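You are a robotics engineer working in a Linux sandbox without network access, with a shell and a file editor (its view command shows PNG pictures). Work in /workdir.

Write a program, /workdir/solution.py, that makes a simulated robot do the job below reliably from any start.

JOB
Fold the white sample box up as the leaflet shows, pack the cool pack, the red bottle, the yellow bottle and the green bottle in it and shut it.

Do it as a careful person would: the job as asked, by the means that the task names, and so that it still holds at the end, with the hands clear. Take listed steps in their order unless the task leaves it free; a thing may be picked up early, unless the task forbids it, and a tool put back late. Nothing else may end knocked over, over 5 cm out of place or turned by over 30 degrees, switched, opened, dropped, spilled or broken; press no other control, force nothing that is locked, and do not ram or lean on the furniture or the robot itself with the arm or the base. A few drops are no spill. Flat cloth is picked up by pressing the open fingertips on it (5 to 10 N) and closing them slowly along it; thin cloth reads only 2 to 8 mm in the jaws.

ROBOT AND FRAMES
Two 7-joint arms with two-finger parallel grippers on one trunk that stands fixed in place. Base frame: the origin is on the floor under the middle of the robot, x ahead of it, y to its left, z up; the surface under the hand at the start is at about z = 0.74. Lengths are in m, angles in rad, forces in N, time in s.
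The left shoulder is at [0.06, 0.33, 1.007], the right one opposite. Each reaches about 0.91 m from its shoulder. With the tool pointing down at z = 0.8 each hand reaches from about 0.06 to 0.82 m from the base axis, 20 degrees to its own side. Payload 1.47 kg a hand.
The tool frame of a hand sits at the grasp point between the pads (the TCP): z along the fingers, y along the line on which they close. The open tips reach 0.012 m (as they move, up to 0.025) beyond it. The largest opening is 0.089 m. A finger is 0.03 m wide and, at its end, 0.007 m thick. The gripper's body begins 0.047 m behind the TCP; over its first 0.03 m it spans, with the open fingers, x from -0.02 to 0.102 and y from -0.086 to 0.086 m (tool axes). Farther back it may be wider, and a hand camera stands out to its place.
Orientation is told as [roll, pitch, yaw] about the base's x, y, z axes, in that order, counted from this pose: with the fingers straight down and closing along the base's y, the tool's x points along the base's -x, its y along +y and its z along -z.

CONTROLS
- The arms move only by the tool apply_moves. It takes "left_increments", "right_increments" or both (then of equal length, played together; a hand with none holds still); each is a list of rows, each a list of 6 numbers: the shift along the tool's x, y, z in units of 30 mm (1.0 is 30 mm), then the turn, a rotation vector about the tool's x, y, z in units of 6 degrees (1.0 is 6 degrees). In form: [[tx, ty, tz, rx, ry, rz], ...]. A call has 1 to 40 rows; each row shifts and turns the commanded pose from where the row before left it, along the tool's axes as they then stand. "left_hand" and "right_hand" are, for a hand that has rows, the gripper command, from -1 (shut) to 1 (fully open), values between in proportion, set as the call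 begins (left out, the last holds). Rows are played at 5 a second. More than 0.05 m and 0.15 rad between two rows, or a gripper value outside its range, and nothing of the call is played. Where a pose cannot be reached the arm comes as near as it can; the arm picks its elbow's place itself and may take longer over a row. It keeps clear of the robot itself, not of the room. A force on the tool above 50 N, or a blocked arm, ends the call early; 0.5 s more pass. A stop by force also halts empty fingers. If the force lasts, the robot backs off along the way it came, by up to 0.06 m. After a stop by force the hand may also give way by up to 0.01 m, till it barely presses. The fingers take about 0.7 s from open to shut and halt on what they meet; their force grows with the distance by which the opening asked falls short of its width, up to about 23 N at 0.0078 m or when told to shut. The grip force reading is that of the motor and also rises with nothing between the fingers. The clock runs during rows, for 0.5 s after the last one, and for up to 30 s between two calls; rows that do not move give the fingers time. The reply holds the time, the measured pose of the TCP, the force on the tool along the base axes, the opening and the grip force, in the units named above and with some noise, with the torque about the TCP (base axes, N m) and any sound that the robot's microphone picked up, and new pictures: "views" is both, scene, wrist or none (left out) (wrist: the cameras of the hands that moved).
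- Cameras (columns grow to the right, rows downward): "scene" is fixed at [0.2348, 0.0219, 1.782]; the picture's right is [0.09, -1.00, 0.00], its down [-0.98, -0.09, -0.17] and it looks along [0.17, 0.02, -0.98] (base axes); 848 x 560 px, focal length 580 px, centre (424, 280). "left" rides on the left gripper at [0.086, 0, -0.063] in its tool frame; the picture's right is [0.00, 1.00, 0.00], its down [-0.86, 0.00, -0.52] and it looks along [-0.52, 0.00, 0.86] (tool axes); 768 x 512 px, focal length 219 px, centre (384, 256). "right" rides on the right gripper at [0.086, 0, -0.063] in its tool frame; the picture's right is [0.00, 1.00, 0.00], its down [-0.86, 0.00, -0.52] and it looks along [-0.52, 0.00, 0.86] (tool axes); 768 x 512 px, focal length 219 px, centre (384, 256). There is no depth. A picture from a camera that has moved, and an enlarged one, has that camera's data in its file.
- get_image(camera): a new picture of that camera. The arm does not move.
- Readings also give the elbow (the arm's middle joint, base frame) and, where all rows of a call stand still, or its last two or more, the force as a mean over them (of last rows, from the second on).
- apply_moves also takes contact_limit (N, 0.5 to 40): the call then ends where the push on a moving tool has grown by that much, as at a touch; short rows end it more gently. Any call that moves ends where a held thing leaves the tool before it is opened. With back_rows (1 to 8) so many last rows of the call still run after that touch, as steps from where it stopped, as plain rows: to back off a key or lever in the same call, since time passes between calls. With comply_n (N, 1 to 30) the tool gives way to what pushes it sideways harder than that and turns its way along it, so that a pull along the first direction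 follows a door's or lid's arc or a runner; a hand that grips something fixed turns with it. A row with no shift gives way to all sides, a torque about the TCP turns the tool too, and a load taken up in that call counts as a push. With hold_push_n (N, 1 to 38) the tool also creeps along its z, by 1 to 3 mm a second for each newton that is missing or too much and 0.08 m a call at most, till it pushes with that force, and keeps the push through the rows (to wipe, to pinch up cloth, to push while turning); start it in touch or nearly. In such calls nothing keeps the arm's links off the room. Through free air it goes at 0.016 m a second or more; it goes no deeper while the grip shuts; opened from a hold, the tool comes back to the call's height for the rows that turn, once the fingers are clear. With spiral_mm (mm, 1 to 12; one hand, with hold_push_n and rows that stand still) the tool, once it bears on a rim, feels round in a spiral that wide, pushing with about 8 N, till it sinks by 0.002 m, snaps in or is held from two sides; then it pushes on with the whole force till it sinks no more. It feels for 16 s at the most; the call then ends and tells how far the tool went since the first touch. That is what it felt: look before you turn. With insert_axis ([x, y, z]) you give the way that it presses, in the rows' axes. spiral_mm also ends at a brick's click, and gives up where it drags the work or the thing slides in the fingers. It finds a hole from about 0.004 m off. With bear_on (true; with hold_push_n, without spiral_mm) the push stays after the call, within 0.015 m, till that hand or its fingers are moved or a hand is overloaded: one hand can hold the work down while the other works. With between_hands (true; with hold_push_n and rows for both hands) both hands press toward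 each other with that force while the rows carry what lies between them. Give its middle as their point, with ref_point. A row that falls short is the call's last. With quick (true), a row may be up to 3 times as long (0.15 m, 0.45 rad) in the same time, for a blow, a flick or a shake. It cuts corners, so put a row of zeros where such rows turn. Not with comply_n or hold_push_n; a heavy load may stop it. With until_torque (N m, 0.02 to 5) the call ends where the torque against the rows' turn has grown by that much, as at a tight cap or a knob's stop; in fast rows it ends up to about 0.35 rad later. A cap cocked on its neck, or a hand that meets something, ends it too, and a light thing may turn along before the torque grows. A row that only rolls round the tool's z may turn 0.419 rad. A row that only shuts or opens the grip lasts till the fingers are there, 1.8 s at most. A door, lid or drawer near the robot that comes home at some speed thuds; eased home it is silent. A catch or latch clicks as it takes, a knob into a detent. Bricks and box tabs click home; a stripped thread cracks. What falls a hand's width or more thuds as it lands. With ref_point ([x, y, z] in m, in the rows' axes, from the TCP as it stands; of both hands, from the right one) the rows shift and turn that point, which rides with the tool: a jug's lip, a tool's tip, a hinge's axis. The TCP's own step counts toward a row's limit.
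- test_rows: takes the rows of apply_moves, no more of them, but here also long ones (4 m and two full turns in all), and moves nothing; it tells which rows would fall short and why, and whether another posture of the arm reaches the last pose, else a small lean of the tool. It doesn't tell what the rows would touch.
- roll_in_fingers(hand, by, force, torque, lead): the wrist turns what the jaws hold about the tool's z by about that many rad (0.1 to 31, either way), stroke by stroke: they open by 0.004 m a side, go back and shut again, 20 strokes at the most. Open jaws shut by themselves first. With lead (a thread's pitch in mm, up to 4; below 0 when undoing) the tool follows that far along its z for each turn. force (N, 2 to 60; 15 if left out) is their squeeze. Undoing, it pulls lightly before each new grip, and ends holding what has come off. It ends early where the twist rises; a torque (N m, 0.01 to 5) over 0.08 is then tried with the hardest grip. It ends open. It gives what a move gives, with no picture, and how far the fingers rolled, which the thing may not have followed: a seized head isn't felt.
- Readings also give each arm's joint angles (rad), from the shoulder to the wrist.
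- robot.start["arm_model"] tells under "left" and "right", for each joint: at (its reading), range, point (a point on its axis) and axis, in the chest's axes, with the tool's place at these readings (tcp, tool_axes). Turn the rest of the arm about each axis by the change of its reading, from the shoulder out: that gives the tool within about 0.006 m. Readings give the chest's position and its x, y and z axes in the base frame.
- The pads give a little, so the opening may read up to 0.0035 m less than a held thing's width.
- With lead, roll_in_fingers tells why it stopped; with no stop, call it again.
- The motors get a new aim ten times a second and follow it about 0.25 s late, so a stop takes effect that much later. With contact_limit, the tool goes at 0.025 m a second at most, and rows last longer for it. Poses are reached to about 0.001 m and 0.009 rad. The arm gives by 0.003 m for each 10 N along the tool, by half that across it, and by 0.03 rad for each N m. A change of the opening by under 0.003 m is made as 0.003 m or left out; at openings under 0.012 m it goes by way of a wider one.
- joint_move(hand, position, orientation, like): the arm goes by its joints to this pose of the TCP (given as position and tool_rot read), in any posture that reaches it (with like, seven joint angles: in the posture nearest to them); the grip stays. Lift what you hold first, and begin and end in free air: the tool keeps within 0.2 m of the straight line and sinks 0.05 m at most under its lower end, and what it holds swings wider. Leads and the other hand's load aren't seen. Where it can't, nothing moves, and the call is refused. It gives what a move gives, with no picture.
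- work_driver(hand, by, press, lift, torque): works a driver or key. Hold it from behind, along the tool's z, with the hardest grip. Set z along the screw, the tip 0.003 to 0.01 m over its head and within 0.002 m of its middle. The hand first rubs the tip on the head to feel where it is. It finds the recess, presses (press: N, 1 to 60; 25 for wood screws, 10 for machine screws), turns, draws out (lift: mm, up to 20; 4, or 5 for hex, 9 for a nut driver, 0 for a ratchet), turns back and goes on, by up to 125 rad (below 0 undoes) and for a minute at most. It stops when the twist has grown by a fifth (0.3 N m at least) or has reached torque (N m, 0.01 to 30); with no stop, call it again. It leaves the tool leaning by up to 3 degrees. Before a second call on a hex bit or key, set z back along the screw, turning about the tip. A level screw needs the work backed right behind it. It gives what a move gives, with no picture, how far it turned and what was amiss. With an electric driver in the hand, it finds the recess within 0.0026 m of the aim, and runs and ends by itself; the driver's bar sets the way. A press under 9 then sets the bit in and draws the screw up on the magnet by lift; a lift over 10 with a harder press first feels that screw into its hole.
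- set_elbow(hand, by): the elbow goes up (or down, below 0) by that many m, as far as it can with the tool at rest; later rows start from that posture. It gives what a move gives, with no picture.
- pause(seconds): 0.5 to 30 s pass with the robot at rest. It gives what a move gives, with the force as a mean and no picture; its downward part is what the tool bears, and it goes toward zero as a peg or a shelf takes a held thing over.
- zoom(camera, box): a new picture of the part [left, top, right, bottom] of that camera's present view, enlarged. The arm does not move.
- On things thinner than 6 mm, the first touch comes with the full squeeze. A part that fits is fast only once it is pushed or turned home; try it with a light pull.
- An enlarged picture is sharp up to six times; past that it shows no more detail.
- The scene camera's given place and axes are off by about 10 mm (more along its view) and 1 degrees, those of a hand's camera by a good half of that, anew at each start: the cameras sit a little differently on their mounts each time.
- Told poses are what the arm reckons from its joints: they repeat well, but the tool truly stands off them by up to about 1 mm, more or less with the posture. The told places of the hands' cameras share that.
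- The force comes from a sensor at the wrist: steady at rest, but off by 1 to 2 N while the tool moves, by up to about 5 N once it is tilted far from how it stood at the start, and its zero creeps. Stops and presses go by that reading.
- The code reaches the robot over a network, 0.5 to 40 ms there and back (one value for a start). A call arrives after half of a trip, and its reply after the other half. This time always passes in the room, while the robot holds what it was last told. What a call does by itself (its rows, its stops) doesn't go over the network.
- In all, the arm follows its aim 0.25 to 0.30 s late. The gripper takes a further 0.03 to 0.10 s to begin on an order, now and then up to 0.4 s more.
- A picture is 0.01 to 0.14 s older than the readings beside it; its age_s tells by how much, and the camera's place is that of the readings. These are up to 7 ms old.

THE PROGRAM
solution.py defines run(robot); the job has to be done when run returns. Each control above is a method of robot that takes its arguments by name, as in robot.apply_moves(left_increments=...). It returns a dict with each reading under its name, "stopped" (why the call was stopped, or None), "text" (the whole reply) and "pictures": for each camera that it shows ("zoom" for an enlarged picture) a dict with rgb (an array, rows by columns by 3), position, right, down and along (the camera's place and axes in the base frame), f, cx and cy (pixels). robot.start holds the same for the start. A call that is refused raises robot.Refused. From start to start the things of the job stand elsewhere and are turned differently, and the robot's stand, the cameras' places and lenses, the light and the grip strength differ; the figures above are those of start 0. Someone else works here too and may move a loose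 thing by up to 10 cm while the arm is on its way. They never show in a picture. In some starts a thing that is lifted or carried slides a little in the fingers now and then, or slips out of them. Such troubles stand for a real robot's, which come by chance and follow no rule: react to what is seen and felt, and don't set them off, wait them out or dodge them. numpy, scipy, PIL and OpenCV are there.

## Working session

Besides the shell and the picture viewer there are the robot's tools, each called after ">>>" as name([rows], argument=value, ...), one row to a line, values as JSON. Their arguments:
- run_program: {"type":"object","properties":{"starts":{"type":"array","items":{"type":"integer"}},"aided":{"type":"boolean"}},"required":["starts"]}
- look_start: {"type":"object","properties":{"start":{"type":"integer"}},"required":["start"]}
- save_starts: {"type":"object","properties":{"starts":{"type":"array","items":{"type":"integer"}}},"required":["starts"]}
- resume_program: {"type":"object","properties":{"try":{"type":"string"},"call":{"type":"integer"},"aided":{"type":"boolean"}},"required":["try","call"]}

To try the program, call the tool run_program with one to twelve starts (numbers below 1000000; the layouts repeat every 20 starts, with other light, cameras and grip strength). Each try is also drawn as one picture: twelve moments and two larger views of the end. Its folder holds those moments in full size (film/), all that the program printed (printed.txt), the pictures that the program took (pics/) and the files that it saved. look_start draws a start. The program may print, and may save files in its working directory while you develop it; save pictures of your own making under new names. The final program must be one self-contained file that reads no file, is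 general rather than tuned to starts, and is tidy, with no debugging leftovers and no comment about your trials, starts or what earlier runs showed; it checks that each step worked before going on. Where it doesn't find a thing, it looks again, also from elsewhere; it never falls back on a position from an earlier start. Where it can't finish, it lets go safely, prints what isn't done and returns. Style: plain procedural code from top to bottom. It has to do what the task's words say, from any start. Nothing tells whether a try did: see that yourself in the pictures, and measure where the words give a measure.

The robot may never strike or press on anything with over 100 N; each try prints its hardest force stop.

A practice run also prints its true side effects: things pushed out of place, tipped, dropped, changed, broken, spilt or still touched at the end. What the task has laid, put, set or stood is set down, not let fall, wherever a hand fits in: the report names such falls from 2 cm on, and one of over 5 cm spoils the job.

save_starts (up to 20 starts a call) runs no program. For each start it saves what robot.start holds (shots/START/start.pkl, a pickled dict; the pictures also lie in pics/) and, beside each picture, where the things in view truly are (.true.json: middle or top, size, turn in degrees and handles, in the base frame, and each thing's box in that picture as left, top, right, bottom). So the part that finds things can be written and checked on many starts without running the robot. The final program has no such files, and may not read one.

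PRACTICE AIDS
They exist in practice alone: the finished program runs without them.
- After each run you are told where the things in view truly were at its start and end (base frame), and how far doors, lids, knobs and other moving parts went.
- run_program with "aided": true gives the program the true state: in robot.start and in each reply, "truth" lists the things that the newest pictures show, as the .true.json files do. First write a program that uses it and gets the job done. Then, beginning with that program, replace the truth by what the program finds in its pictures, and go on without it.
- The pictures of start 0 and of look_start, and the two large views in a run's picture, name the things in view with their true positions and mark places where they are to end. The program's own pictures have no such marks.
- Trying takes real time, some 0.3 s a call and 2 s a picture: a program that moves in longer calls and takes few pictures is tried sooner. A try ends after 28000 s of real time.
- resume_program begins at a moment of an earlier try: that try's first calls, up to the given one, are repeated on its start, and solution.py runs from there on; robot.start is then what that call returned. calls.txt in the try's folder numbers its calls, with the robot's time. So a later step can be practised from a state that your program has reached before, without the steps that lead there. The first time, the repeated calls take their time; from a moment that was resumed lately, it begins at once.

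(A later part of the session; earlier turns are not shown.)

```bash
cd /workdir; cat src/e_survey.py src/f_plan.py src/g_tray.py src/y_main.py
```

```text
# ---------------------------------------------------------------- keeping track of the box

MIDDLE = vec(0, 57, 0)
PLACE = dict(x=15, y=15, yaw=8)


def snap(hand):
    return make_view({**S.last, 'pictures': S.robot.get_image(camera=hand)['pictures']}, hand)


def lookout(hand, spot, height, roll=0, tilt=16):
    """A pose with the camera over a spot, or as near to it as the arm reaches with ease."""
    away = heading(spot[:2] - S.arms[hand].points[0, :2])
    side = toward(away + roll)
    rot = axes(side * sin(tilt) - UP * cos(tilt), side)
    for short in sorted(range(-150, 400, 30), key=abs):
        pose = vec(*spot[:2], height) - toward(away) * short - rot @ CAMERA, rot
        if pose[0][0] < 600 and posture_for(hand, pose) is not None:
            return pose
    raise Trouble(f'the {hand} arm cannot look there')


def parked(hand):
    return lookout(hand, vec(440, 540 if hand == 'left' else -220), 300)


def box_point(point, box=None):
    box = box or S.box
    return vec(box['x'], box['y'], 0) + point @ turn(UP, box['yaw']).T


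def mount_doubt(*hands):
    return {(hand, k): doubt for hand in hands for k, doubt in enumerate((5, 5, 10, 0.6, 0.6, 0.6))}


def without_mounts(state):
    return {key: value for key, value in state.items() if key not in S.mounts}


def apart(a, b):
    """How far the box's corners lie apart between two places."""
    corners = vec(96, 69, 0) * [(1, 1, 0), (1, -1, 0), (-1, 1, 0), (-1, -1, 0)]
    return np.linalg.norm(box_point(corners, a) - box_point(corners, b), axis=1).max()


def spot_blank(view):
    """The flat blank, wherever a view shows it, or None."""
    nadir = camera(view)[0]
    fits = [fit_box([view], box, {**PLACE, **mount_doubt(view.hand)})
            for box in search_box([view], dict(x=nadir[0] + 40, y=nadir[1], yaw=0), 276, 180, 12)]
    best = max(fits, key=lambda fit: fit['merit'])
    return without_mounts(best) if best['seen'] > 0.7 and best['merit'] > 80 else None


def find_blank(spot):
    """Look for the flat blank from above a spot, then from elsewhere; give the view that found it."""
    for spot in (spot, vec(480, 250), vec(420, 430), vec(600, 250), vec(440, 80)):
        travel({'left': lookout('left', spot, 320)}, 150, {'left': 0})
        view = snap('left')
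        S.box = spot_blank(view)
        if S.box:
            return view
    raise Trouble('the blank is not to be seen')


def watching(hand, height=170):
    """A pose from which this hand's camera sees the whole box while the other's does so too."""
    return on_box(vec(115 if hand == 'right' else -115, 30, height), axes(vec(0, 0.2, -1), EY))


def calibrate():
    """Look at the flat blank from several sides and work out how the cameras sit on the hands."""
    for _ in range(3):
        views = []
        for hand in HANDS:
            middle = box_point(MIDDLE)
            aside = 110 * toward(heading(middle - S.arms[hand].points[0]) + 90)
            for way in (1, -1):
                travel({other(hand): parked(other(hand)),
                        hand: lookout(hand, middle + way * aside, 280, way * 80)}, 150)
                views.append(snap(hand))
            views.append(snap(other(hand)))
        travel({hand: watching(hand) for hand in HANDS}, 150)
        views += [snap(hand) for hand in HANDS]
        S.box = spot_blank(views[-2]) or S.box
        fit = fit_box(views, S.box, {**PLACE, **mount_doubt(*HANDS)}, (14, 12, 10, 8, 6, 4, 3, 2, 2))
        S.box = without_mounts(fit)
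        alone = [fit_box([views[k]], fit, PLACE) for k in (0, 1, 3, 4, 6, 7)]
        if all(one['seen'] > 0.55 and apart(one, fit) < 3 for one in alone):
            S.mounts, S.mount_doubt = {key: fit[key] for key in S.mounts}, 2
            return
    raise Trouble('the cameras give no steady view of the blank')


def fit_folds(views, box, folds):
    """Fit the box's place and the folds, after trying each of these through its range of angles."""
    box = fit_box(views, box, dict(x=4, y=4, yaw=2))
    for name, (low, high) in folds.items():
        tried = [{**box, name: angle} for angle in np.arange(low, high + 1, 2.5)]
        box = max(tried, key=lambda state: merit_of(views, state))
    bent = {name: 3 for name in PANELS if name in folds or box.get(name, 0) > 5}
    return fit_box(views, box, dict(bent, x=3, y=3, yaw=1.5), (4, 3, 2, 2))


def trusted(fit):
    return fit['seen'] > 0.55 and fit['merit'] > 25


def track(hands, folds=None):
    """Update the box from these hands' cameras where they stand. False if it is not made out."""
    views, folds = [snap(hand) for hand in hands], folds or {}
    fit = fit_folds(views, S.box, folds)
    if not trusted(fit) or fit['seen'] < 0.75:
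        fits = [fit_folds(views, fit_box(views, box, PLACE), folds)
                for box in search_box(views, S.box, 136, 45, 8)]
        fit = max([fit] + fits, key=lambda one: one['merit'])
    if trusted(fit):
        S.box = without_mounts(fit)
    return trusted(fit)


def overview(folds=None, hands=HANDS):
    """Look at the box from above, and from higher up if that is not enough."""
    for height in (170, 230, 280):
        travel({hand: watching(hand, height) for hand in hands}, 90)
        if track(hands, folds):
            return
    raise Trouble('the box is not to be seen')


def stayed(hands):
    """Whether the box still is where it was last seen."""
    before = S.box
    return track(hands) and apart(before, S.box) < 4


# ---------------------------------------------------------------- making room to work

CELL = 5
MAP_X, MAP_Y = np.arange(100, 1000, CELL), np.arange(-450, 750, CELL)
OUTLINE = RIMS[0][::8] * (1, 1, 0)


def map_table(views):
    """Find the table's near edge, and for each cell of the table how far it is from other things."""
    cells = np.stack(np.meshgrid(MAP_X, MAP_Y, 4.0, indexing='ij'), -1)[:, :, 0]
    votes, sights = np.zeros((2,) + cells.shape[:2])
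    for view in views:
        light = cv2.GaussianBlur(view.light, (0, 0), 0.9)
        slope = np.sqrt(sum(cv2.Sobel(light, -1, *order) ** 2 for order in ((1, 0), (0, 1))).mean(2)) / 8
        sharp = slope - cv2.blur(np.minimum(slope, 0.03), (15, 15)) > max(0.009, 2.5 * np.percentile(slope, 25))
        pixels = project(view, cells)
        edge = sample(cv2.dilate(sharp.astype(np.float32), np.ones((3, 3))), pixels) > 0.3
        weight = (sample(view.clear, pixels) > 0.99) * unit(camera(view)[0] - cells)[..., 2] ** 3
        votes += weight * ndimage.binary_dilation(edge)
        sights += weight
    blank = np.zeros(sights.shape, np.uint8)
    for panel in PANELS.values():
        corners = box_point(np.c_[panel[3], np.zeros(len(panel[3]))])[:, :2] - (MAP_X[0], MAP_Y[0])
        cv2.fillConvexPoly(blank, np.round(corners[:, ::-1] / CELL).astype(np.int32), 1)
    blank = ndimage.distance_transform_edt(1 - blank) < 4.5
    things = (votes > 0.45 * sights) & ~blank
    ahead = (MAP_Y > -150) & (MAP_Y < 500)
    lines = things[:, ahead].sum(1) > 0.7 * (~blank[:, ahead]).sum(1)
    S.edge = MAP_X[lines & (MAP_X < 450)].max(initial=MAP_X[0]) - CELL
    things[MAP_X < S.edge + 20] = False
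    labels, _ = ndimage.label(things)
    things &= np.bincount(labels.ravel())[labels] > 150
    things = ndimage.binary_fill_holes(ndimage.binary_closing(things, np.ones((7, 7))))
    S.room = CELL * (ndimage.distance_transform_edt(~things) - ndimage.distance_transform_edt(things) + 1)


def placed(places, points):
    """Where points of the box lie for each of many places (x, y, yaw)."""
    x, y, yaw = np.moveaxis(np.asarray(places), -1, 0)[..., None]
    return (x + cos(yaw) * points[:, 0] - sin(yaw) * points[:, 1],
            y + sin(yaw) * points[:, 0] + cos(yaw) * points[:, 1])


def crowding(places, points):
    """How badly these points of the box come near other things or the robot."""
    x, y = placed(places, points)
    room = ndimage.map_coordinates(S.room, [(x - MAP_X[0]) / CELL, (y - MAP_Y[0]) / CELL], order=1, mode='nearest')
    return (np.maximum(0, 25 - np.minimum(room, x - 150).min(-1)) / 8) ** 2


def awkwardness(places, points, best):
    """How ill these places suit the work, given the place that suits the arms best."""
    x, y, yaw = np.moveaxis(places, -1, 0)
    stretch = np.hypot(x - S.arms['right'].points[0, 0], y - S.arms['right'].points[0, 1])
    return (crowding(places, points) + ((x - best[0]) / 50) ** 2 + ((y - best[1]) / 50) ** 2
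            + (wrap(yaw - best[2]) / 7) ** 2 + (np.maximum(0, stretch - 680) / 20) ** 2
            + (np.maximum(0, S.edge + 110 - x) / 8) ** 2)


def best_place(points, best):
    places = best + np.mgrid[-100:101:10, -80:161:10, -16:17:2].reshape(3, -1).T
    return places[np.argmin(awkwardness(places, points, best))]


def place_of(box):
    return vec(box['x'], box['y'], box['yaw'])


def box_at(place):
    return {**S.box, 'x': place[0], 'y': place[1], 'yaw': place[2]}


def plan_drag(goal):
    """Places that take the flat blank to the goal, clear of other things."""
    middles = np.moveaxis(np.mgrid[250:730:15, 40:520:15, -180:180:5], 0, -1).astype(float)
    places = np.stack([part[..., 0] for part in placed(middles, -MIDDLE[None])] + [middles[..., 2]], -1)
    overhang = np.maximum(0, S.edge + 170 - middles[..., 0]) / 20
    cost = (1 + 3 * crowding(places, OUTLINE) + overhang ** 2).ravel()
    nodes = np.arange(cost.size).reshape(places.shape[:3])
    links = []
    for step in np.mgrid[-1:2, -1:2, -1:2].reshape(3, -1).T[:13]:
        a, b = nodes[1:-1, 1:-1].ravel(), np.roll(nodes, step, (0, 1, 2))[1:-1, 1:-1].ravel()
        links.append((np.linalg.norm(step) * (cost[a] + cost[b]), a, b))
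    length, a, b = (np.concatenate(part) for part in zip(*links))
    places = places.reshape(-1, 3)
    first, last = (np.argmin(np.hypot(*(places - end)[:, :2].T) + 3 * abs(wrap(places[:, 2] - end[2])))
                   for end in (place_of(S.box), goal))
    before = dijkstra(sparse.csr_matrix((length, (a, b)), (cost.size,) * 2), False, last, True)[1]
    route = [first]
    while before[route[-1]] >= 0:
        route.append(before[route[-1]])
    path = np.vstack([place_of(S.box), places[route[1:-1]], goal])
    path[:, 2] = np.unwrap(path[:, 2], period=360)
    path[1:-1] = (path[:-2] + path[1:-1] + path[2:]) / 3
    return path


def drag(path):
    """Press the left hand's open fingers on a wing or a side and slide the blank along the path,
    as far as that hold allows."""
    def pressing(place, spot, by=np.zeros(3)):
        return on_box(spot + by, axes(-UP, -np.sign(spot[0]) * EX), OPEN, box=box_at(place))

    def lasts(spot):
        for count, place in enumerate(path):
            position, rot = pose = pressing(place, spot)
            if (not 250 < np.linalg.norm((position - S.arms['left'].points[0])[:2]) < 680
                    or abs(roll_of('left', pose)) > 150 or position[0] - 50 * abs(rot[0, 1]) < S.edge + 15):
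                return count
        return len(path)

    wings, sides = ([vec(s * x, y, CARD + 0.4) for s in (-1, 1)] for x, y in ((111, 178), (118, 0)))
    spot = max(wings, key=lasts)
    if lasts(spot) < min(4, len(path)):
        spot = max(wings + sides, key=lasts)
    path = path[:lasts(spot)]
    if len(path) < 2:
        raise Trouble('the blank is out of reach')
    travel({'left': pressing(path[0], spot, UP * 130)}, 150)
    seen = spot_blank(snap('left'))
    if seen and apart(seen, S.box) > 20:
        return
    go('left', pressing(path[0], spot, UP * 35), OPEN)
    lower('left', pressing(path[0], spot, UP * 6))
    rest = force('left')[2]
    go('left', pressing(path[0], spot, -give('left') @ UP * 18), step=3, settle=2)
    load = 18
    for k in range(1, len(path), 6):
        load += np.clip(0.6 * (18 - force('left')[2] + rest), -4, 4)
        by = -give('left') @ UP * load
        go('left', [pressing(place, spot, by) for place in path[k:k + 6]], step=14, swing=4.5, settle=2)
        S.box = box_at(path[k:k + 6][-1])
    go('left', shifted('left', UP * 60))


FOLDING_ROOM = np.vstack([OUTLINE, [(165, -30, 0), (165, 30, 0), (150, -110, 0), (20, -200, 0)]])
FOLDING_PLACE = vec(450, 240, -62)


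def lay_out():
    """Slide the blank to where both hands can work on it."""
    swing_to('right', parked('right'))
    swing_to('left', lookout('left', S.aim['left'][0], 320))
    grip('right', 0, 0)
    first = spot_blank(S.views[0])
    views = [find_blank(box_point(MIDDLE, first) if first else S.aim['left'][0]), snap('right')]
    for hand, spot in (('right', vec(560, -60)), ('right', None), ('left', vec(640, 330))):
        travel({hand: parked(hand) if spot is None else lookout(hand, spot, 340)}, 200)
        views += [] if spot is None else [snap(hand)]
    map_table(S.views + views)
    goal = best_place(FOLDING_ROOM, FOLDING_PLACE)
    least = awkwardness(goal[None], FOLDING_ROOM, FOLDING_PLACE)[0]
    for count in range(8):
        if awkwardness(place_of(S.box)[None], FOLDING_ROOM, FOLDING_PLACE)[0] < least + 0.8 + 0.5 * count:
            return
        drag(plan_drag(goal))
        find_blank(box_point(MIDDLE))
    raise Trouble('the blank could not be slid into place')


# ---------------------------------------------------------------- steps 2 to 5: the tray

UPRIGHT = axes(-UP, EY)
HOLDING = {'left': axes(vec(0.12, 0, -1), EY), 'right': axes(vec(-0.22, 0.3, -1), EY)}
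SIGN = {'left': -1, 'right': 1}


def stands_out(rot, way):
    """How far the shut fingers stand out from their middle in this direction."""
    return 15 * abs(way @ rot[:, 0]) + 7 * abs(way @ rot[:, 1])


def hover(poses, grips, clear=75):
    """Bring the hands to poses(), which follows the box, and make sure that the box is still there."""
    for _ in range(4):
        travel(poses(), clear, grips)
        if stayed(list(grips)):
            return
        overview(hands=list(grips))
    raise Trouble('the box does not stay in sight')


def hold_base(hand, spot, load, worker_tip):
    """Press the base down with one hand, the other waiting above worker_tip."""
    rot = HOLDING[hand]
    tip = vec(*spot, CARD + 0.4 + 0.9 * stands_out(rot, UP))
    for _ in range(3):
        hover(lambda: {hand: on_box(tip + UP * 60, rot), other(hand): on_box(worker_tip + UP * 65, UPRIGHT)},
              dict(left=0, right=0))
        lower(hand, on_box(tip + UP * 8, rot))
        rest = force(hand)
        go(hand, [on_box(tip, rot), on_box(tip - give(hand) @ UP * load, rot)], step=4, settle=2)
        for _ in range(3):
            miss = force(hand) - rest - UP * load
            if np.linalg.norm(miss) < 3.5:
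                break
            go(hand, shifted(hand, give(hand) @ miss), settle=2)
        S.eased = on_box(tip + UP, rot)
        if stayed(HANDS):
            return
        free_base(hand)
    raise Trouble('the box does not stay in place')


def free_base(hand):
    go(hand, S.eased, step=6)
    go(hand, shifted(hand, UP * 70))


def pry_side(hand):
    """Push a finger against the cut edge of a flat side and lift that edge by friction."""
    out, width, push = EX * SIGN[hand], 43, 12
    edge = out * (96.5 + width + 15) + UP * 0.4
    lower(hand, on_box(edge + out * 6 + UP * 5, UPRIGHT))
    rest, yields = force(hand), give(hand)
    go(hand, [on_box(edge + out * d - yields @ UP * 4, UPRIGHT) for d in (6, -3.5)], step=3, settle=2)
    for _ in range(6):
        miss = force(hand) - rest - out * push - UP * 2.5
        if fingertips(hand)[2] > 2:
            return
        if fingertips(hand)[2] < -0.4:
            miss[2] = max(miss[2], 0)
        if abs(miss @ out) < 1.8 and abs(miss[2]) < 2.5:
            break
        go(hand, shifted(hand, -out * 2.5 if miss @ out < 3 - push else yields @ miss), settle=2)
    start = aimed_tips(hand) + yields @ (force(hand) - rest)
    for angles in (np.arange(2.5, 13, 2.5), np.arange(15, 46, 2.5)):
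        path = []
        for angle in angles:
            radial, rising = out * cos(angle) + UP * sin(angle), UP * cos(angle) - out * sin(angle)
            lead = yields @ (rising * 4.5 * min(1, angle / 13) - radial * push)
            path.append(on_box(start + width * (radial - out) - 1.5 * (rising - UP) + lead, UPRIGHT))
        go(hand, path, step=10, settle=2)
        start = start + 0.7 * yields @ radial * np.clip((force(hand) - rest) @ radial - push, -4, 4)
    tips = fingertips(hand)
    go(hand, [on_box(tip, UPRIGHT) for tip in (tips + out * 8, edge + out * 5 + UP * tips[2])], step=10)


def fold_side(hand):
    """Fold a side up, and far enough over that it stays up."""
    name, out = hand + ' side', EX * SIGN[hand]
    crease = out * 96.5 + UP * 1.5

    def pushing(angle):
        if angle < 90:
            tip = out * (43 * cos(angle) + 1.5 * sin(angle)) + UP * min(36, 43 * sin(angle) - 9)
        else:
            tip = out * (36 * cos(angle) + 1.5 * sin(angle)) + UP * (36 * sin(angle) - 1.5 * cos(angle))
        return on_box(crease + tip + out * 15, UPRIGHT)

    for _ in range(4):
        hold_base(other(hand), (-55 if hand == 'right' else 30, 15), 30, out * 160)
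        if S.box.get(name, 0) < 12:
            pry_side(hand)
        lower(hand, on_box(out * 160 + UP * 3, UPRIGHT))
        go(hand, [pushing(a) for a in (*range(15, 91, 5), *np.linspace(100, 168, 9))], step=12, settle=2)
        go(hand, [pushing(a) for a in np.linspace(168, 90, 5)]
           + [on_box(crease + out * 36 + UP * z, UPRIGHT) for z in (39, 70)], step=15)
        free_base(other(hand))
        S.box[name] = 88
        overview({name: (0, 110)})
        if S.box[name] > 75:
            return
    raise Trouble(f'the {name} does not stay up')


def sweep_ear(hand, end, start):
    """With the box held, swing an ear in: end is -1 for the front, 1 for the back."""
    s = SIGN[hand]

    def pushing(angle, off=0):
        along, inward = cos(angle) * end * EY - sin(angle) * s * EX, -sin(angle) * end * EY - cos(angle) * s * EX
        tip = vec(96.5 * s, 65.8 * end, 7) + 34 * along - inward * (1.5 + off + stands_out(UPRIGHT, inward))
        return on_box(tip, UPRIGHT)

    position, rot = pushing(0, start)
    go(hand, (position + UP * 60, rot), 0)
    lower(hand, (position, rot))
    go(hand, [pushing(a) for a in range(0, 171, 10)], step=12, settle=2)
    go(hand, [pushing(a) for a in range(150, 69, -20)] + [(pushing(70)[0] + UP * 70, rot)])


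def fold_front_ear(hand):
    name = hand + ' front ear'
    for _ in range(3):
        hold_base(other(hand), (-45 if hand == 'right' else 25, 25), 20, vec(146 * SIGN[hand], -100, 7))
        sweep_ear(hand, -1, 33)
        free_base(other(hand))
        S.box[name] = 88
        overview({name: (0, 120), hand + ' side': (60, 110)})
        if S.box[name] > 70:
            return
    raise Trouble(f'the {name} does not stay in')


def side_pinch(pitch, z=7):
    """The left hand's hold on the left side, with the blank's front pitched up."""
    pivot, tilt = vec(0, 115, 0), turn(EX, -pitch)
    return on_box(pivot + tilt @ (vec(-96.5, 12, z) - pivot), tilt @ UPRIGHT, CARD)


def raise_front():
    """Tip the blank up by its left side, get a finger under the front wall and raise that."""
    def finger(y, z, lean):
        return on_box(vec(20, y, z), axes(vec(0, sin(lean), -cos(lean)), EX))

    def under(pitch, angle, lean, depth):
        pivot = vec(0, 115, 0)
        _, y, z = pivot + turn(EX, -pitch) @ (vec(0, -69 - 90.3 * cos(angle), 90.3 * sin(angle)) - pivot)
        half = 13 + 0.3 * max(0, depth - 33)
        return finger(y - half * cos(lean) + depth * sin(lean), z - half * sin(lean) - depth * cos(lean), lean)

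    hover(lambda: dict(left=side_pinch(0, 70), right=on_box(vec(135, -30, 70), UPRIGHT)), dict(left=50, right=0))
    lower('left', (side_pinch(0, 8)[0] - box_axes() @ EX * 3.5, side_pinch(0)[1]))
    go('left', side_pinch(0, 8), 0, step=1, settle=2)
    if not 0.5 < opening('left') < 6:
        raise Trouble('the left side is not in the fingers')
    lower('right', on_box(vec(135, -30, 32), UPRIGHT))
    go('right', on_box(vec(103, -30, 32), UPRIGHT), step=8, settle=2)
    go('right', [on_box(vec(115, -30, z), UPRIGHT) for z in (32, 80)] + [finger(-185, 70, 30)])
    lower('right', finger(-178, 8, 30))
    go('left', side_pinch(11), step=6, swing=3, settle=2)
    go('right', under(11, 0, 30, 43), step=8, settle=2)
    pitches = (9.5, 8, 6.5, 5, 3.5, 2, 0)
    move(dict(left=[side_pinch(p) for p in pitches],
              right=[under(p, 35 * (1 - p / 11), 30, 43) for p in pitches]), step=5, settle=2)
    go('left', shifted('left', -give('left') @ UP * 8), settle=2)
    go('right', [under(0, *stage) for stage in ((42, 25, 40), (50, 18, 34), (58, 10, 28), (66, 0, 20),
                                                (74, 0, 18), (82, 0, 18))] + [finger(-77.5, 75, 0)],
       step=8, swing=4.5, settle=2)


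def roll_front():
    """Roll the raised wall over the ears and down inside, and pinch it home with the left hand."""
    across, yields = axes(-UP, EX), give('right')

    def finger(y, z, push, rot=across):
        return on_box(vec(25, y, z) + yields @ vec(0, *push), rot)

    def over(angle, radius):
        return finger(-76 + radius * sin(angle) - 1.5 * cos(angle), 44.7 + radius * cos(angle) + 1.5 * sin(angle),
                      (4 * cos(angle), -5 * sin(angle)))

    def inside(angle, push, lean=0):
        return finger(-63.5 + 33 * cos(angle) + 1.5 * sin(angle) + 7 * cos(lean),
                      46 - 33 * sin(angle) - 7 * sin(lean), push, turn(EX, -lean) @ across)

    go('right', [over(*stage) for stage in ((10, 32), (20, 34), (30, 37), (40, 40), (50, 43), (60, 46))]
       + [finger(-28, 63, (1, -5))], step=8, settle=2)
    go('right', [finger(-27, 54, (-2, -6)), inside(0, (-3, -6)), inside(20, (-4, -12)), inside(40, (-4, -14)),
                 inside(55, (-5, -7), 5), inside(64, (-5, -4), 10)], step=4, swing=3, settle=2)
    leaning = turn(EY, 10) @ turn(EX, -12) @ across
    go('right', [finger(-38, 7, push, leaning) for push in ((-4, -3), (-1, -18))], step=3, swing=3, settle=2)
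    grip('left', 30)
    rot = turn(EY, -12) @ axes(-UP, -EX)
    go('left', shifted('left', vec(-10, 0, 60)))
    go('left', on_box(vec(-66, -53, 70), rot, 55), 55, settle=2)
    lower('left', on_box(vec(-62, -53, 10), rot, 55))
    for gap in (40, 28):
        go('left', on_box(vec(-62, gap / 2 - 72, 10), rot, gap), gap, step=4, settle=1)
    go('right', [finger(-36, 8, (0, 0), leaning), on_box(vec(45, -25, 80), leaning)], step=10)
    go('left', on_box(vec(-62, -65.6, 10), rot, 10), 0, step=3, settle=4)
    grip('left', 30)
    go('left', [shifted('left', UP * 90), shifted('left', vec(-40, 0, 110))])


def seat_front(x):
    """Press the front wall's top, so that its tabs snap into their slots."""
    rot = axes(-UP, EX)
    travel({'right': on_box(vec(x, -65.6, 75), rot)}, 75)
    lower('right', on_box(vec(x, -65.6, 52), rot))
    go('right', on_box(vec(x, -65.6, 46.2) - give('right') @ UP * 22, rot), step=3, settle=2)
    go('right', [on_box(vec(x, -65.6, z), rot) for z in (48, 60)], step=6)


def lock_front():
    raise_front()
    S.box.update({'front': 90, 'left side': 90, 'right side': 90})
    track(HANDS)
    report('raised')
    roll_front()
    seat_front(30)
    S.box.update({'top': 90, 'inner': 90, 'left front ear': 90, 'right front ear': 90})
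    overview()


def begin(robot):
    S.robot, S.last, S.clicks = robot, robot.start, 0
    S.mounts, S.mount_doubt = {(hand, k): 0.0 for hand in HANDS for k in range(6)}, 5
    S.arms = {hand: read_arm(robot.start, hand) for hand in HANDS}
    S.aim = {hand: read_pose(robot.start, hand) for hand in HANDS}
    S.views = [make_view(robot.start, hand) for hand in HANDS]
```

```bash
cd /workdir; cat t/devlog.py t/lib.py t/t5.py t/r1.py
```

```text
# ================= dev only
import pickle, builtins, time as _time, traceback
np.set_printoptions(precision=1, suppress=True, linewidth=170)
D = SimpleNamespace(calls=0, truth={}, fresh={})
class Proxy:
    def __init__(s, robot):
        s.r = robot; s.start = robot.start; s.Refused = robot.Refused; s.note(robot.start, 'start')
    def note(s, r, name):
        D.fresh = {t['name'].replace('white sample ', ''): t for t in r.get('truth') or []} if r.get('pictures') else D.fresh
        if r.get('pictures'):
            D.truth.update(D.fresh)
            pickle.dump(dict(reply={k: v for k, v in {**getattr(S, 'last', {}), **r}.items() if k != 'pictures'}, pics={k: {a: b for a, b in p.items() if a != 'rgb'} for k, p in r['pictures'].items()},
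                             box=getattr(S, 'box', None), mounts=getattr(S, 'mounts', None), table=getattr(S, 'table', 740.)), open('v%03d.pkl' % D.calls, 'wb'))
        if r.get('stopped'): print('   [%d] STOP' % D.calls, r['stopped'][:90])
        if r.get('heard'): print('   [%d] HEARD' % D.calls, r['heard'])
    def __getattr__(s, name):
        def call(**kw):
            r = getattr(s.r, name)(**kw); D.calls += 1; s.note(r, name); return r
        return call
TN = {'front': 'front wall', 'top': 'wall top', 'inner': 'inner wall', 'back': 'back wall', 'lid': 'lid', 'flap': 'lid flap', 'left wing': 'left lid wing', 'right wing': 'right lid wing'}
PIV = {'box left side': (-96.5, 0), 'box right side': (96.5, 0), 'box front wall': (0, -69), 'box back wall': (0, 69)}
def true_box(T):
    if 'box' not in T: return None
    b = T['box']; A = [(0, 0)]; B = [b['centre'][:2]]; y = b['yaw']
    for k, v in PIV.items():
        if k in T: A.append(v); B.append(T[k]['pivot'][:2])
    A = np.array(A, float); B = 1000*np.array(B)
    if len(A) > 3:
        H = (A-A.mean(0)).T @ (B-B.mean(0)); y += np.clip(wrap(np.degrees(np.arctan2(H[0, 1]-H[1, 0], H[0, 0]+H[1, 1]))-y), -0.5, 0.5)*0.7
    c = (B - A @ turn(UP, y)[:2, :2].T).mean(0)
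    out = dict(x=c[0], y=c[1], yaw=y)
    for k in PANELS:
        if 'box '+TN.get(k, k) in T and 'now' in T['box '+TN.get(k, k)]: out[k] = T['box '+TN.get(k, k)]['now']
    return out
def short(k): return ''.join(w[0] for w in k.split()) if ' ' in k else k
def report(tag=''):
    b = getattr(S, 'box', None); t = true_box(D.fresh); s = '[%d] t%.0f %s' % (D.calls, S.last['time'], tag)
    if b:
        s += ' box %.0f %.0f %.1f seen %.2f' % (b['x'], b['y'], b['yaw'], b.get('seen', 0))
        if t: s += ' err %s %.1f' % (vec(b['x']-t['x'], b['y']-t['y'], 0) @ box_axes()[:, :2], wrap(b['yaw']-t['yaw']))
        s += ' ' + ' '.join('%s %.0f/%s' % (short(k), b.get(k, 0), '%.0f' % t[k] if t and k in t else '?') for k in PANELS if abs(b.get(k, 0)) > 2 or (t and abs(t.get(k, 0)) > 2))
    print(s)
def save(name):
    st = {k: v for k, v in vars(S).items() if k not in ('robot', 'last', 'views')}
    pickle.dump((st, D.calls), open('S_%s.pkl' % name, 'wb')); print('SAVED', name, 'call', D.calls)
def load(robot, path):
    st, D.calls = pickle.load(open(path, 'rb')); vars(S).update(st); S.robot = Proxy(robot); S.last = robot.start; S.views = []
import glob, json, pickle, time, numpy as np
from PIL import Image
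exec(''.join(open(f).read() for f in sorted(glob.glob('/workdir/src/[a-y]_*.py'))))
np.set_printoptions(precision=2, suppress=True, linewidth=170)
def reset():
    S.table = 740.0; S.mounts = {(h, k): 0.0 for h in HANDS for k in range(6)}; S.mount_doubt = 5
reset()
def truth(n):
    T = {}
    for c in ('scene', 'left', 'right'):
        for t in json.load(open(f'/workdir/shots/{n}/pics/000_{c}.true.json'))['things']: T[t['name']] = t
    return T
def start(n): return pickle.load(open(f'/workdir/shots/{n}/start.pkl', 'rb'))
def draw(view, box, name, k=2, crop=True):
    im = cv2.resize(view.rgb, None, fx=k, fy=k, interpolation=cv2.INTER_CUBIC)
    m = cv2.resize(view.clear, None, fx=k, fy=k) < 0.5
    im[m] = im[m]*[0.6, 0.6, 0.6]+[60, 0, 60]
    mounts = box if ('left', 0) in box else None
    idx, found, across, w = match_edges(view, box, mounts, 2)
    px = project(view, placed_rims(box)[0][idx], mounts)
    for p, f, a, s in zip(px, found, across, w):
        ok = s > 0.3 and abs((p-f) @ a) < 1
        cv2.circle(im, tuple(int(v) for v in ((p*k-0.5)*16).round()), 18, (0, 200, 0) if ok else (255, 0, 0), -1, cv2.LINE_AA, 4)
    if crop and len(px):
        c = (px.min(0)+px.max(0))/2*k; r = max((px.max(0)-px.min(0))*[1, 1.5])*k/2+30
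        Image.fromarray(im).crop((c[0]-r, c[1]-r/1.5, c[0]+r, c[1]+r/1.5)).save(name)
    else: Image.fromarray(im).save(name)
_d = open('/workdir/t/devlog.py').read()
exec(_d[_d.index("TN = {"):_d.index("def report")])
def rec(run, n):
    """view(s) saved at call n of a run"""
    d = pickle.load(open(f'{run}/v{n:03d}.pkl', 'rb')); out = {}
    if run not in rec.idx: rec.idx[run] = {(tuple(np.round(j['position'], 4)), round(j['age_s'], 3), round(j['f'])): f for f in glob.glob(run+'/pics/*.json') if 'true' not in f for j in [json.load(open(f))]}
    for k, p in d['pics'].items():
        if k == 'scene': continue
        f = rec.idx[run].get((tuple(np.round(p['position'], 4)), round(p['age_s'], 3), round(p['f'])))
        if f is None: f = min(rec.idx[run].items(), key=lambda kv: np.linalg.norm(np.array(kv[0][0])-p['position'])+abs(kv[0][1]-p['age_s'])*1e-2+abs(kv[0][2]-p['f']))[1]
        p['rgb'] = np.array(Image.open(f[:-4]+'png').convert('RGB'))
        v = make_view({**d['reply'], 'pictures': {k: p}}, k); v.d = d; v.n = n; v.file = f[:-4]+'png'
        v.T = {t['name'].replace('white sample ', ''): t for t in d['reply'].get('truth') or []}; v.true = true_box(v.T); out[k] = v
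    return list(out.values())
rec.idx = {}
def recs(run): return [v for f in sorted(glob.glob(run+'/v*.pkl')) for v in rec(run, int(f.split('/v')[-1][:-4]))]
def err(b, t): return np.r_[vec(b['x']-t['x'], b['y']-t['y'], 0) @ turn(UP, t['yaw'])[:, :2], wrap(b['yaw']-t['yaw'])]
exec(open('/workdir/t/lib.py').read())
ims = []
for run, n in [('runs/044_start7', 7)]+[(f'runs/045_start{n}', n) for n in (4, 18, 12, 14)]:
    reset(); V = recs(run); ts = [v.true for v in V if v.true]; t = {k: np.mean([q[k] for q in ts]) for k in ('x', 'y', 'yaw')}
    V = [v for v in V if v.n in (0, 4, 5, 9, 21)]; S.arms = {h: read_arm(start(n), h) for h in HANDS}
    S.box = t; t0 = time.time(); map_table(V); goal = best_place(FOLDING_ROOM, FOLDING_PLACE); path = plan_drag(goal); B = best_place(OUTLINE[OUTLINE[:, 1] > -70], vec(430, 220, -92))
    print(n, S.edge, goal, awkwardness(goal[None], FOLDING_ROOM, FOLDING_PLACE), len(path), crowding(path, OUTLINE).max(), B, '%.1f' % (time.time()-t0))
    im = np.dstack([np.clip(S.room*3+100*(S.room > 5), 0, 255)]*3).astype(np.uint8); im = cv2.resize(im, None, fx=2.5, fy=2.5)
    for p, c in [(p, (0, 120, 0)) for p in path[::3]]+[(path[0], (255, 0, 0)), (goal, (0, 0, 255)), (B, (255, 0, 255))]:
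        for x, y in zip(*placed(p, OUTLINE)): cv2.circle(im, (int((y-MAP_Y[0])/2), int((x-MAP_X[0])/2)), 2 if c[1] == 0 else 1, c, -1)
    im[int((S.edge-100)/2)] = (255, 128, 0); ims.append(im)
Image.fromarray(np.vstack([np.hstack(ims[:3]), np.hstack(ims[3:]+ims[:1])])).save('/tmp/m.png')
def run(robot):
    begin(Proxy(robot))
    swing_to('right', parked('right')); swing_to('left', lookout('left', S.aim['left'][0], 330))
    move({}, dict(left=0, right=0), settle=2)
    find_blank(snap('left')); report('found')
    S.views.append(snap('right'))
    calibrate('left'); report('left'); print([round(S.mounts['left', k], 2) for k in range(6)])
    travel({'left': parked('left')}, 150); S.views.append(snap('left'))
    calibrate('right'); report('right'); print([round(S.mounts['right', k], 2) for k in range(6)])
    travel({'right': lookout('right', vec(520, -80), 330)}, 150); snap('right')
```

```bash
cd /workdir; wc -l dev/*.py; for f in dev/e10.py dev/e11.py dev/e12.py dev/e13.py; do echo "#### $f"; cat $f; done
```

```text
   83 dev/base.py
   26 dev/e1.py
   49 dev/e10.py
   58 dev/e11.py
   60 dev/e12.py
   60 dev/e13.py
   66 dev/e14.py
   79 dev/e15.py
   82 dev/e16.py
   80 dev/e17.py
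   24 dev/e2.py
   16 dev/e3.py
   17 dev/e4.py
    8 dev/e5.py
    4 dev/e6.py
   13 dev/e7.py
    3 dev/e8.py
   59 dev/e9.py
   26 dev/fitk.py
   21 dev/grip_rect.py
   70 dev/kin.py
    8 dev/mont.py
  156 dev/ops.py
   19 dev/ortho.py
   19 dev/outl.py
 1106 total
#### dev/e10.py
def AA(*n):
    return [G.T['box '+k]['now'] if 'box '+k in G.T and G.T['box '+k]['n'] >= G.calls-1 else None for k in n]
FR = ('front wall', 'wall top', 'inner wall', 'left side', 'right side')
BK = ('back wall', 'lid', 'left lid wing', 'right lid wing', 'lid flap', 'left back ear', 'right back ear')
def see(w, tag, F0=0, names=BK, cam=None):
    pic('scene'); pic(cam or w); b = G.T['box']
    print(tag, tipnow(w).round(1), (F(w)-F0).round(1), F(other(w)).round(0), 'g %.1f' % (1000*G.last[w+'_finger_gap']), AA(*names), (1000*G.Rb.T @ (np.array(b['centre'])-G.c)).round(0), b['yaw'], b['tilt'], G.calls)
def RF(h): return frame(-UP, EX*(1 if h == 'right' else -1))
def FP(h, z=9, p=0, g=0.009):
    x = 50 if h == 'right' else -50; piv = V(0, -70.5, 0); Q = rx(p)
    return BP(piv + Q @ (V(x, -65.6, z)-piv), Q @ RF(h), gap=g)
def take(h):
    mv(h, FP(h, 70), **{h[0]+'g': gcmd(0.035)}); down(h, FP(h)); grip(h, 0, hold=2)
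def leave(h):
    grip(h, 0.03, hold=1); mv(h, FP(h, 75))
def backear(s, w):
    RW = frame(-UP, EY); o = V(96.5*s, 65.8, 7); t = 1
    def at(a, gap=0, r=34):
        c, sn = cs(a); d = c*t*EY - sn*s*EX; m = -sn*t*EY - c*s*EX
        return o + r*d - m*(1.5+gap+reach(RW, m))
    mv(w, BP(at(0, 27)+UP*60, RW), **{w[0]+'g': -1}); down(w, BP(at(0, 27), RW)); F0 = F(w)
    mv(w, [BP(at(b), RW) for b in np.arange(0, 171, 10)], step=0.012, hold=2); see(w, 'ear', F0)
    mv(w, [BP(at(b), RW) for b in np.arange(170, 69, -20)] + [BP(at(70)+UP*70, RW)]); see(w, 'free', F0)
def lidup():
    w = 'left'; RT = frame([0.643, 0, -0.766], EY)
    mv(w, BP([-155, 190, 70], RT)); down(w, BP([-150, 190, 8], RT)); F0 = F(w)
    mv('right', FP('right', p=11), turn=0.05, step=0.006, hold=2); see(w, 'pitch', F0); print(G.T.get('box left lid wing'))
    mv(w, BP([-117, 190, 8], RT), step=0.008, hold=2); see(w, 'under', F0)
    def at(a, x=-117):
        c, s = cs(a); return BP([x, 69+121*c+16*s, 121*s-22*c*c], RT)
    go(left=[at(a) for a in (15, 18, 21, 24)], right=[FP('right', p=p) for p in (8, 5, 2, 0)], step=0.006, hold=2); see(w, 'a24', F0)
    mv('right', shift('right', -comp('right') @ UP*5))
    for aa in ((30, 40, 50), (60, 70, 80), (90, 97, 102)):
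        mv(w, [at(a, -117+20*max(0, a-45)/55) for a in aa], step=0.012, hold=2); see(w, 'a%d' % aa[-1], F0)
    mv(w, [at(a, -105) for a in (90, 75, 60, 45)] + [at(42, -150)], step=0.02); mv(w, shift(w, V(0, -40, 100))); see(w, 'free', F0)
def run(robot):
    init(robot, 6); look(); setbox()
    w = 'right'; RS = frame(-UP, EY)
    mv('left', shift('left', V(-40, 0, 20)))
    mv(w, BP([30, -65.6, 80], RF(w))); down(w, BP([30, -65.6, 50], RF(w))); F0 = F(w)
    r = mv(w, BP(V(30, -65.6, 46.2)-comp(w) @ UP*22, RF(w)), step=0.003, hold=2); see(w, 'seat', F0, FR)
    mv(w, BP([30, -65.6, 48], RF(w)), step=0.005); mv(w, BP([110, 0, 100], RF(w))); see(w, 'free', F0, FR); setbox()
    take('left')
    G.c = V(0.43, 0.22, 0.74); G.Rb = rz(-92)
    go(left=FP('left', 10), right=BP([140, 90, 100], RS), step=0.012, turn=0.06); mv('left', FP('left'), hold=2); see('left', 'moved'); setbox()
    backear(1, 'right')
    go(right=BP([110, -30, 110], RF('right'))); leave('left'); mv('left', BP([-140, 30, 100], RS), lg=-1); take('right')
    backear(-1, 'left'); print('CALL', G.calls)
    lidup()
#### dev/e11.py
def AA(*n):
    return [G.T['box '+k]['now'] if 'box '+k in G.T and G.T['box '+k]['n'] >= G.calls-1 else None for k in n]
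FR = ('front wall', 'wall top', 'inner wall', 'left side', 'right side')
BK = ('back wall', 'lid', 'left lid wing', 'right lid wing', 'lid flap', 'left back ear', 'right back ear')
def see(w, tag, F0=0, names=BK, cam=None):
    pic('scene'); pic(cam or w); b = G.T['box']
    print(tag, tipnow(w).round(1), (F(w)-F0).round(1), F(other(w)).round(0), 'g %.1f' % (1000*G.last[w+'_finger_gap']), AA(*names), (1000*G.Rb.T @ (np.array(b['centre'])-G.c)).round(0), b['yaw'], b['tilt'], G.calls)
def RF(h): return frame(-UP, EX*(1 if h == 'right' else -1))
def FP(h, z=9, p=0, g=0.009):
    x = 50 if h == 'right' else -50; piv = V(0, -70.5, 0); Q = rx(p)
    return BP(piv + Q @ (V(x, -65.6, z)-piv), Q @ RF(h), gap=g)
def take(h):
    mv(h, FP(h, 70), **{h[0]+'g': gcmd(0.035)}); down(h, FP(h)); grip(h, 0, hold=2)
def leave(h):
    grip(h, 0.03, hold=1); mv(h, FP(h, 75))
def backear(s, w):
    RW = frame(-UP, EY); o = V(96.5*s, 65.8, 7); t = 1
    def at(a, gap=0, r=34):
        c, sn = cs(a); d = c*t*EY - sn*s*EX; m = -sn*t*EY - c*s*EX
        return o + r*d - m*(1.5+gap+reach(RW, m))
    mv(w, BP(at(0, 27)+UP*60, RW), **{w[0]+'g': -1}); down(w, BP(at(0, 27), RW)); F0 = F(w)
    mv(w, [BP(at(b), RW) for b in np.arange(0, 171, 10)], step=0.012, hold=2); see(w, 'ear', F0)
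    mv(w, [BP(at(b), RW) for b in np.arange(170, 69, -20)] + [BP(at(70)+UP*70, RW)]); see(w, 'free', F0)

def WP(s, th, x=113, z=130, y=69.0, gap=0.003, back=0, tilt=15):
    R = frame([-s*cs(tilt)[1], 0, -cs(tilt)[0]], -s*EX); o = V(92*s, 69, 0); Q = rz(-s*th)
    return BP(o + Q @ (V(s*x, y, z)-o-back*R[:, 2]), Q @ R, gap=gap)
def LP(th, back=0):
    R = frame([0.766, 0, -0.643], -UP); o = V(0, 69, 172.8); Q = rx(th)
    return BP(o + Q @ (V(-60, 0, 19)-back*R[:, 2]), Q @ R, gap=0.003)
def lidup():
    w = 'left'; g = 0.0888
    def at(a, x):
        c, s = cs(a); return WP(-1, 0, x, max(11.5, 140*s-9.6-(138.5-x)*1.19), 69+140*c-44.4, g, tilt=40)
    mv(w, WP(-1, 0, 160, 80, 164.6, g, tilt=40), lg=1); down(w, WP(-1, 0, 155, 12, 164.6, g, tilt=40)); F0 = F(w)
    mv('right', FP('right', p=11), turn=0.05, step=0.006, hold=2); see(w, 'pitch', F0)
    mv(w, at(0, 125), step=0.008, hold=2); see(w, 'under', F0)
    go(left=[at(a, 125) for a in (15, 18, 21, 24)], right=[FP('right', p=p) for p in (8, 5, 2, 0)], step=0.006, hold=2); see(w, 'a24', F0)
    mv('right', shift('right', -comp('right') @ UP*5))
    mv(w, [at(35, 124), at(48, 121), at(60, 119), WP(-1, 0)], step=0.012, turn=0.07, hold=2); see(w, 'up', F0)
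    grip(w, 0, hold=3); see(w, 'shut', F0)
def twist(h, P, top, rest):
    F0 = F(h)
    mv(h, [P(a) for a in np.linspace(0, top, 12)[1:]], turn=0.1, hold=2); see(h, 'top', F0); print(G.last[h+'_moment'], G.last[h+'_joint angles'])
    mv(h, [P(a) for a in np.linspace(top, rest, 5)[1:]], hold=2); see(h, 'rest', F0)
def run(robot):
    init(robot, 6); look(); setbox()
    G.c = V(0.43, 0.22, 0.74); G.Rb = rz(-92); print(tipnow('right'))
    G.c = G.c + G.Rb @ (tipnow('right')-V(50, -65.6, 0))*[0.001, 0.001, 0]
    lidup()
    w = 'right'; leave(w); see(w, 'left holds'); print('CALL', G.calls)
    mv(w, [BP([150, -30, 190], frame(-UP, EY)), WP(1, 0, back=70)], rg=gcmd(0.05)); down(w, WP(1, 0)); see(w, 'at wing'); grip(w, 0, hold=2); print('CALL', G.calls)
    twist(w, lambda a: WP(1, a), 105, 50)
    w = 'left'; twist(w, lambda a: WP(-1, a), 105, 50); print('CALL', G.calls)
    grip(w, 0.04, hold=1); mv(w, [WP(-1, 50, back=90), LP(0, 80)]); down(w, LP(0)); see(w, 'at flap'); grip(w, 0, hold=2)
    twist(w, LP, 108, 55); grip(w, 0.03, hold=1); mv(w, LP(55, 80)); see(w, 'flap')
    w = 'right'; grip(w, 0.06, hold=2); see(w, 'open')
    mv(w, WP(1, 50, back=80)); see(w, 'free')
#### dev/e12.py
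def AA(*n):
    return [G.T['box '+k]['now'] if 'box '+k in G.T and G.T['box '+k]['n'] >= G.calls-1 else None for k in n]
FR = ('front wall', 'wall top', 'inner wall', 'left side', 'right side')
BK = ('back wall', 'lid', 'left lid wing', 'right lid wing', 'lid flap', 'left back ear', 'right back ear')
def see(w, tag, F0=0, names=BK, cam=None):
    pic('scene'); pic(cam or w); b = G.T['box']
    print(tag, tipnow(w).round(1), (F(w)-F0).round(1), F(other(w)).round(0), 'g %.1f' % (1000*G.last[w+'_finger_gap']), AA(*names), (1000*G.Rb.T @ (np.array(b['centre'])-G.c)).round(0), b['yaw'], b['tilt'], G.calls)
def RF(h): return frame(-UP, EX*(1 if h == 'right' else -1))
def FP(h, z=9, p=0, g=0.009):
    x = 50 if h == 'right' else -50; piv = V(0, -70.5, 0); Q = rx(p)
    return BP(piv + Q @ (V(x, -65.6, z)-piv), Q @ RF(h), gap=g)
def take(h):
    mv(h, FP(h, 70), **{h[0]+'g': gcmd(0.035)}); down(h, FP(h)); grip(h, 0, hold=2)
def leave(h):
    grip(h, 0.03, hold=1); mv(h, FP(h, 75))
def backear(s, w):
    RW = frame(-UP, EY); o = V(96.5*s, 65.8, 7); t = 1
    def at(a, gap=0, r=34):
        c, sn = cs(a); d = c*t*EY - sn*s*EX; m = -sn*t*EY - c*s*EX
        return o + r*d - m*(1.5+gap+reach(RW, m))
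    mv(w, BP(at(0, 27)+UP*60, RW), **{w[0]+'g': -1}); down(w, BP(at(0, 27), RW)); F0 = F(w)
    mv(w, [BP(at(b), RW) for b in np.arange(0, 171, 10)], step=0.012, hold=2); see(w, 'ear', F0)
    mv(w, [BP(at(b), RW) for b in np.arange(170, 69, -20)] + [BP(at(70)+UP*70, RW)]); see(w, 'free', F0)

def WP(s, th, x=113, z=130, y=69.0, gap=0.003, back=0, tilt=15):
    R = frame([-s*cs(tilt)[1], 0, -cs(tilt)[0]], -s*EX); o = V(92*s, 69, 0); Q = rz(-s*th)
    return BP(o + Q @ (V(s*x, y, z)-o-back*R[:, 2]), Q @ R, gap=gap)
def LP(th, back=0):
    R = frame([0.766, 0, -0.643], -UP); o = V(0, 69, 172.8); Q = rx(th)
    return BP(o + Q @ (V(-60, 0, 19)-back*R[:, 2]), Q @ R, gap=0.003)
def lidup():
    w = 'left'; g = 0.0888
    def at(a, x):
        c, s = cs(a); return WP(-1, 0, x, max(11.5, 140*s-9.6-(138.5-x)*1.19), 69+140*c-44.4, g, tilt=40)
    mv(w, WP(-1, 0, 160, 80, 164.6, g, tilt=40), lg=1); down(w, WP(-1, 0, 155, 12, 164.6, g, tilt=40)); F0 = F(w)
    mv('right', FP('right', p=11), turn=0.05, step=0.006, hold=2); see(w, 'pitch', F0)
    mv(w, at(0, 125), step=0.008, hold=2); see(w, 'under', F0)
    go(left=[at(a, 125) for a in (15, 18, 21, 24)], right=[FP('right', p=p) for p in (8, 5, 2, 0)], step=0.006, hold=2); see(w, 'a24', F0)
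    mv('right', shift('right', -comp('right') @ UP*5))
    mv(w, [at(35, 124), at(48, 121), at(60, 119), WP(-1, 0)], step=0.012, turn=0.07, hold=2); see(w, 'up', F0)
    grip(w, 0, hold=3); see(w, 'shut', F0)
def twist(h, P, top, rest):
    F0 = F(h)
    mv(h, [P(a) for a in np.linspace(0, top, 12)[1:]], turn=0.1, hold=2); see(h, 'top', F0); print(G.last[h+'_moment'], G.last[h+'_joint angles'])
    mv(h, [P(a) for a in np.linspace(top, rest, 5)[1:]], hold=2); see(h, 'rest', F0)

def run(robot):
    init(robot, 6); look(); G.Rb = rz(-92); G.c = V(0.43, 0.22, 0.74) + G.Rb @ V(-0.001, -0.007, 0)
    w = 'left'; mv(w, BP([-140, -60, 150], frame(-UP, V(-1, 0.3, 0)))); take(w); see(w, 'taken')
    w = 'right'; c = G.c.copy(); G.c = V(0.43, 0.22, 0.74)
    grip(w, 0.05, hold=2); see(w, 'open')
    mv(w, WP(1, 50, back=90), step=0.015); see(w, 'free'); G.c = c; print('CALL', G.calls)
    for k in ('cool pack', 'red bottle', 'yellow bottle', 'green bottle', 'box inside'): print(G.T.get(k))
    mv(w, BP([250, 0, 200], frame(-UP, EY)))
    Rw = frame(V(0.45, 0, -0.89), V(1, 0, 0))
    t = G.T['red bottle']; X = np.array(t['centre'])
    mv(w, (X+V(-0.03, 0, 0.12), frame(-UP, V(1, 0, 0))))
    p = pic(w); u = proj(p, X); zoom(w, [u[0]-120, u[1]-80, u[0]+120, u[1]+80])
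    for k in ('cool pack', 'red bottle'):
        t = G.T[k]; X = np.array(t['centre']); print(t)
#### dev/e13.py
def AA(*n):
    return [G.T['box '+k]['now'] if 'box '+k in G.T and G.T['box '+k]['n'] >= G.calls-1 else None for k in n]
FR = ('front wall', 'wall top', 'inner wall', 'left side', 'right side')
BK = ('back wall', 'lid', 'left lid wing', 'right lid wing', 'lid flap', 'left back ear', 'right back ear')
def see(w, tag, F0=0, names=BK, cam=None):
    pic('scene'); pic(cam or w); b = G.T['box']
    print(tag, tipnow(w).round(1), (F(w)-F0).round(1), F(other(w)).round(0), 'g %.1f' % (1000*G.last[w+'_finger_gap']), AA(*names), (1000*G.Rb.T @ (np.array(b['centre'])-G.c)).round(0), b['yaw'], b['tilt'], G.calls)
def RF(h): return frame(-UP, EX*(1 if h == 'right' else -1))
def FP(h, z=9, p=0, g=0.009):
    x = 50 if h == 'right' else -50; piv = V(0, -70.5, 0); Q = rx(p)
    return BP(piv + Q @ (V(x, -65.6, z)-piv), Q @ RF(h), gap=g)
def take(h):
    mv(h, FP(h, 70), **{h[0]+'g': gcmd(0.035)}); down(h, FP(h)); grip(h, 0, hold=2)
def leave(h):
    grip(h, 0.03, hold=1); mv(h, FP(h, 75))
def backear(s, w):
    RW = frame(-UP, EY); o = V(96.5*s, 65.8, 7); t = 1
    def at(a, gap=0, r=34):
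        c, sn = cs(a); d = c*t*EY - sn*s*EX; m = -sn*t*EY - c*s*EX
        return o + r*d - m*(1.5+gap+reach(RW, m))
    mv(w, BP(at(0, 27)+UP*60, RW), **{w[0]+'g': -1}); down(w, BP(at(0, 27), RW)); F0 = F(w)
    mv(w, [BP(at(b), RW) for b in np.arange(0, 171, 10)], step=0.012, hold=2); see(w, 'ear', F0)
    mv(w, [BP(at(b), RW) for b in np.arange(170, 69, -20)] + [BP(at(70)+UP*70, RW)]); see(w, 'free', F0)

def WP(s, th, x=113, z=130, y=69.0, gap=0.003, back=0, tilt=15):
    R = frame([-s*cs(tilt)[1], 0, -cs(tilt)[0]], -s*EX); o = V(92*s, 69, 0); Q = rz(-s*th)
    return BP(o + Q @ (V(s*x, y, z)-o-back*R[:, 2]), Q @ R, gap=gap)
def LP(th, back=0):
    R = frame([0.766, 0, -0.643], -UP); o = V(0, 69, 172.8); Q = rx(th)
    return BP(o + Q @ (V(-60, 0, 19)-back*R[:, 2]), Q @ R, gap=0.003)
def lidup():
    w = 'left'; g = 0.0888
    def at(a, x):
        c, s = cs(a); return WP(-1, 0, x, max(11.5, 140*s-9.6-(138.5-x)*1.19), 69+140*c-44.4, g, tilt=40)
    mv(w, WP(-1, 0, 160, 80, 164.6, g, tilt=40), lg=1); down(w, WP(-1, 0, 155, 12, 164.6, g, tilt=40)); F0 = F(w)
    mv('right', FP('right', p=11), turn=0.05, step=0.006, hold=2); see(w, 'pitch', F0)
    mv(w, at(0, 125), step=0.008, hold=2); see(w, 'under', F0)
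    go(left=[at(a, 125) for a in (15, 18, 21, 24)], right=[FP('right', p=p) for p in (8, 5, 2, 0)], step=0.006, hold=2); see(w, 'a24', F0)
    mv('right', shift('right', -comp('right') @ UP*5))
    mv(w, [at(35, 124), at(48, 121), at(60, 119), WP(-1, 0)], step=0.012, turn=0.07, hold=2); see(w, 'up', F0)
    grip(w, 0, hold=3); see(w, 'shut', F0)
def twist(h, P, top, rest):
    F0 = F(h)
    mv(h, [P(a) for a in np.linspace(0, top, 12)[1:]], turn=0.1, hold=2); see(h, 'top', F0); print(G.last[h+'_moment'], G.last[h+'_joint angles'])
    mv(h, [P(a) for a in np.linspace(top, rest, 5)[1:]], hold=2); see(h, 'rest', F0)

def pack(name, x, width, cam, g):
    w = 'right'; t = G.T[name]; X = np.array(t['centre']); d = rz(t['yaw']) @ EY
    az = unit((X-V(0.06, -0.33, 0))*[1, 1, 0]); d = d*np.sign(d @ az); R = frame(-UP, d)
    def P(z): return (V(X[0], X[1], 0.748+z+tipz(width)), R)
    mv(w, P(0.05), rg=gcmd(g), hold=2); pic(w); F0 = F(w); down(w, P(0.005)); pic(w)
    grip(w, 0, hold=2); mv(w, P(0.058), step=0.02, hold=4); print(name, 'gap', G.last['right_finger_gap'], 'F', (F(w)-F0).round(2), G.last['right_grasp_force'], G.last['right_joint angles'])
    RB = frame(-UP, cam)
    mv(w, BP([x, 2, 66], RB, gap=width), hold=2); pic(w); down(w, BP([x, 2, 8.3], RB, gap=width)); print('   down', F(w).round(2))
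    grip(w, width+0.0058, hold=2); mv(w, BP([x, 2, 70], RB, gap=width), step=0.015); see(w, 'put'); t = G.T[name]; print('  ', (1000*G.Rb.T @ (t['centre']-G.c)).round(0), t['yaw'], t['tilt'])
def run(robot):
    init(robot, 6); look(); G.Rb = rz(-92); G.c = V(0.43, 0.22, 0.74) + G.Rb @ V(-0.001, -0.007, 0)
    leave('left'); mv('left', BP([-230, 0, 130], frame(-UP, V(-1, 1, 0))))
    pack('cool pack', -52, 0.048, EY, 0.065)
    for k, x in (('red bottle', -7), ('yellow bottle', 28), ('green bottle', 63)): pack(k, x, 0.083, -EX, 0.0888)
```

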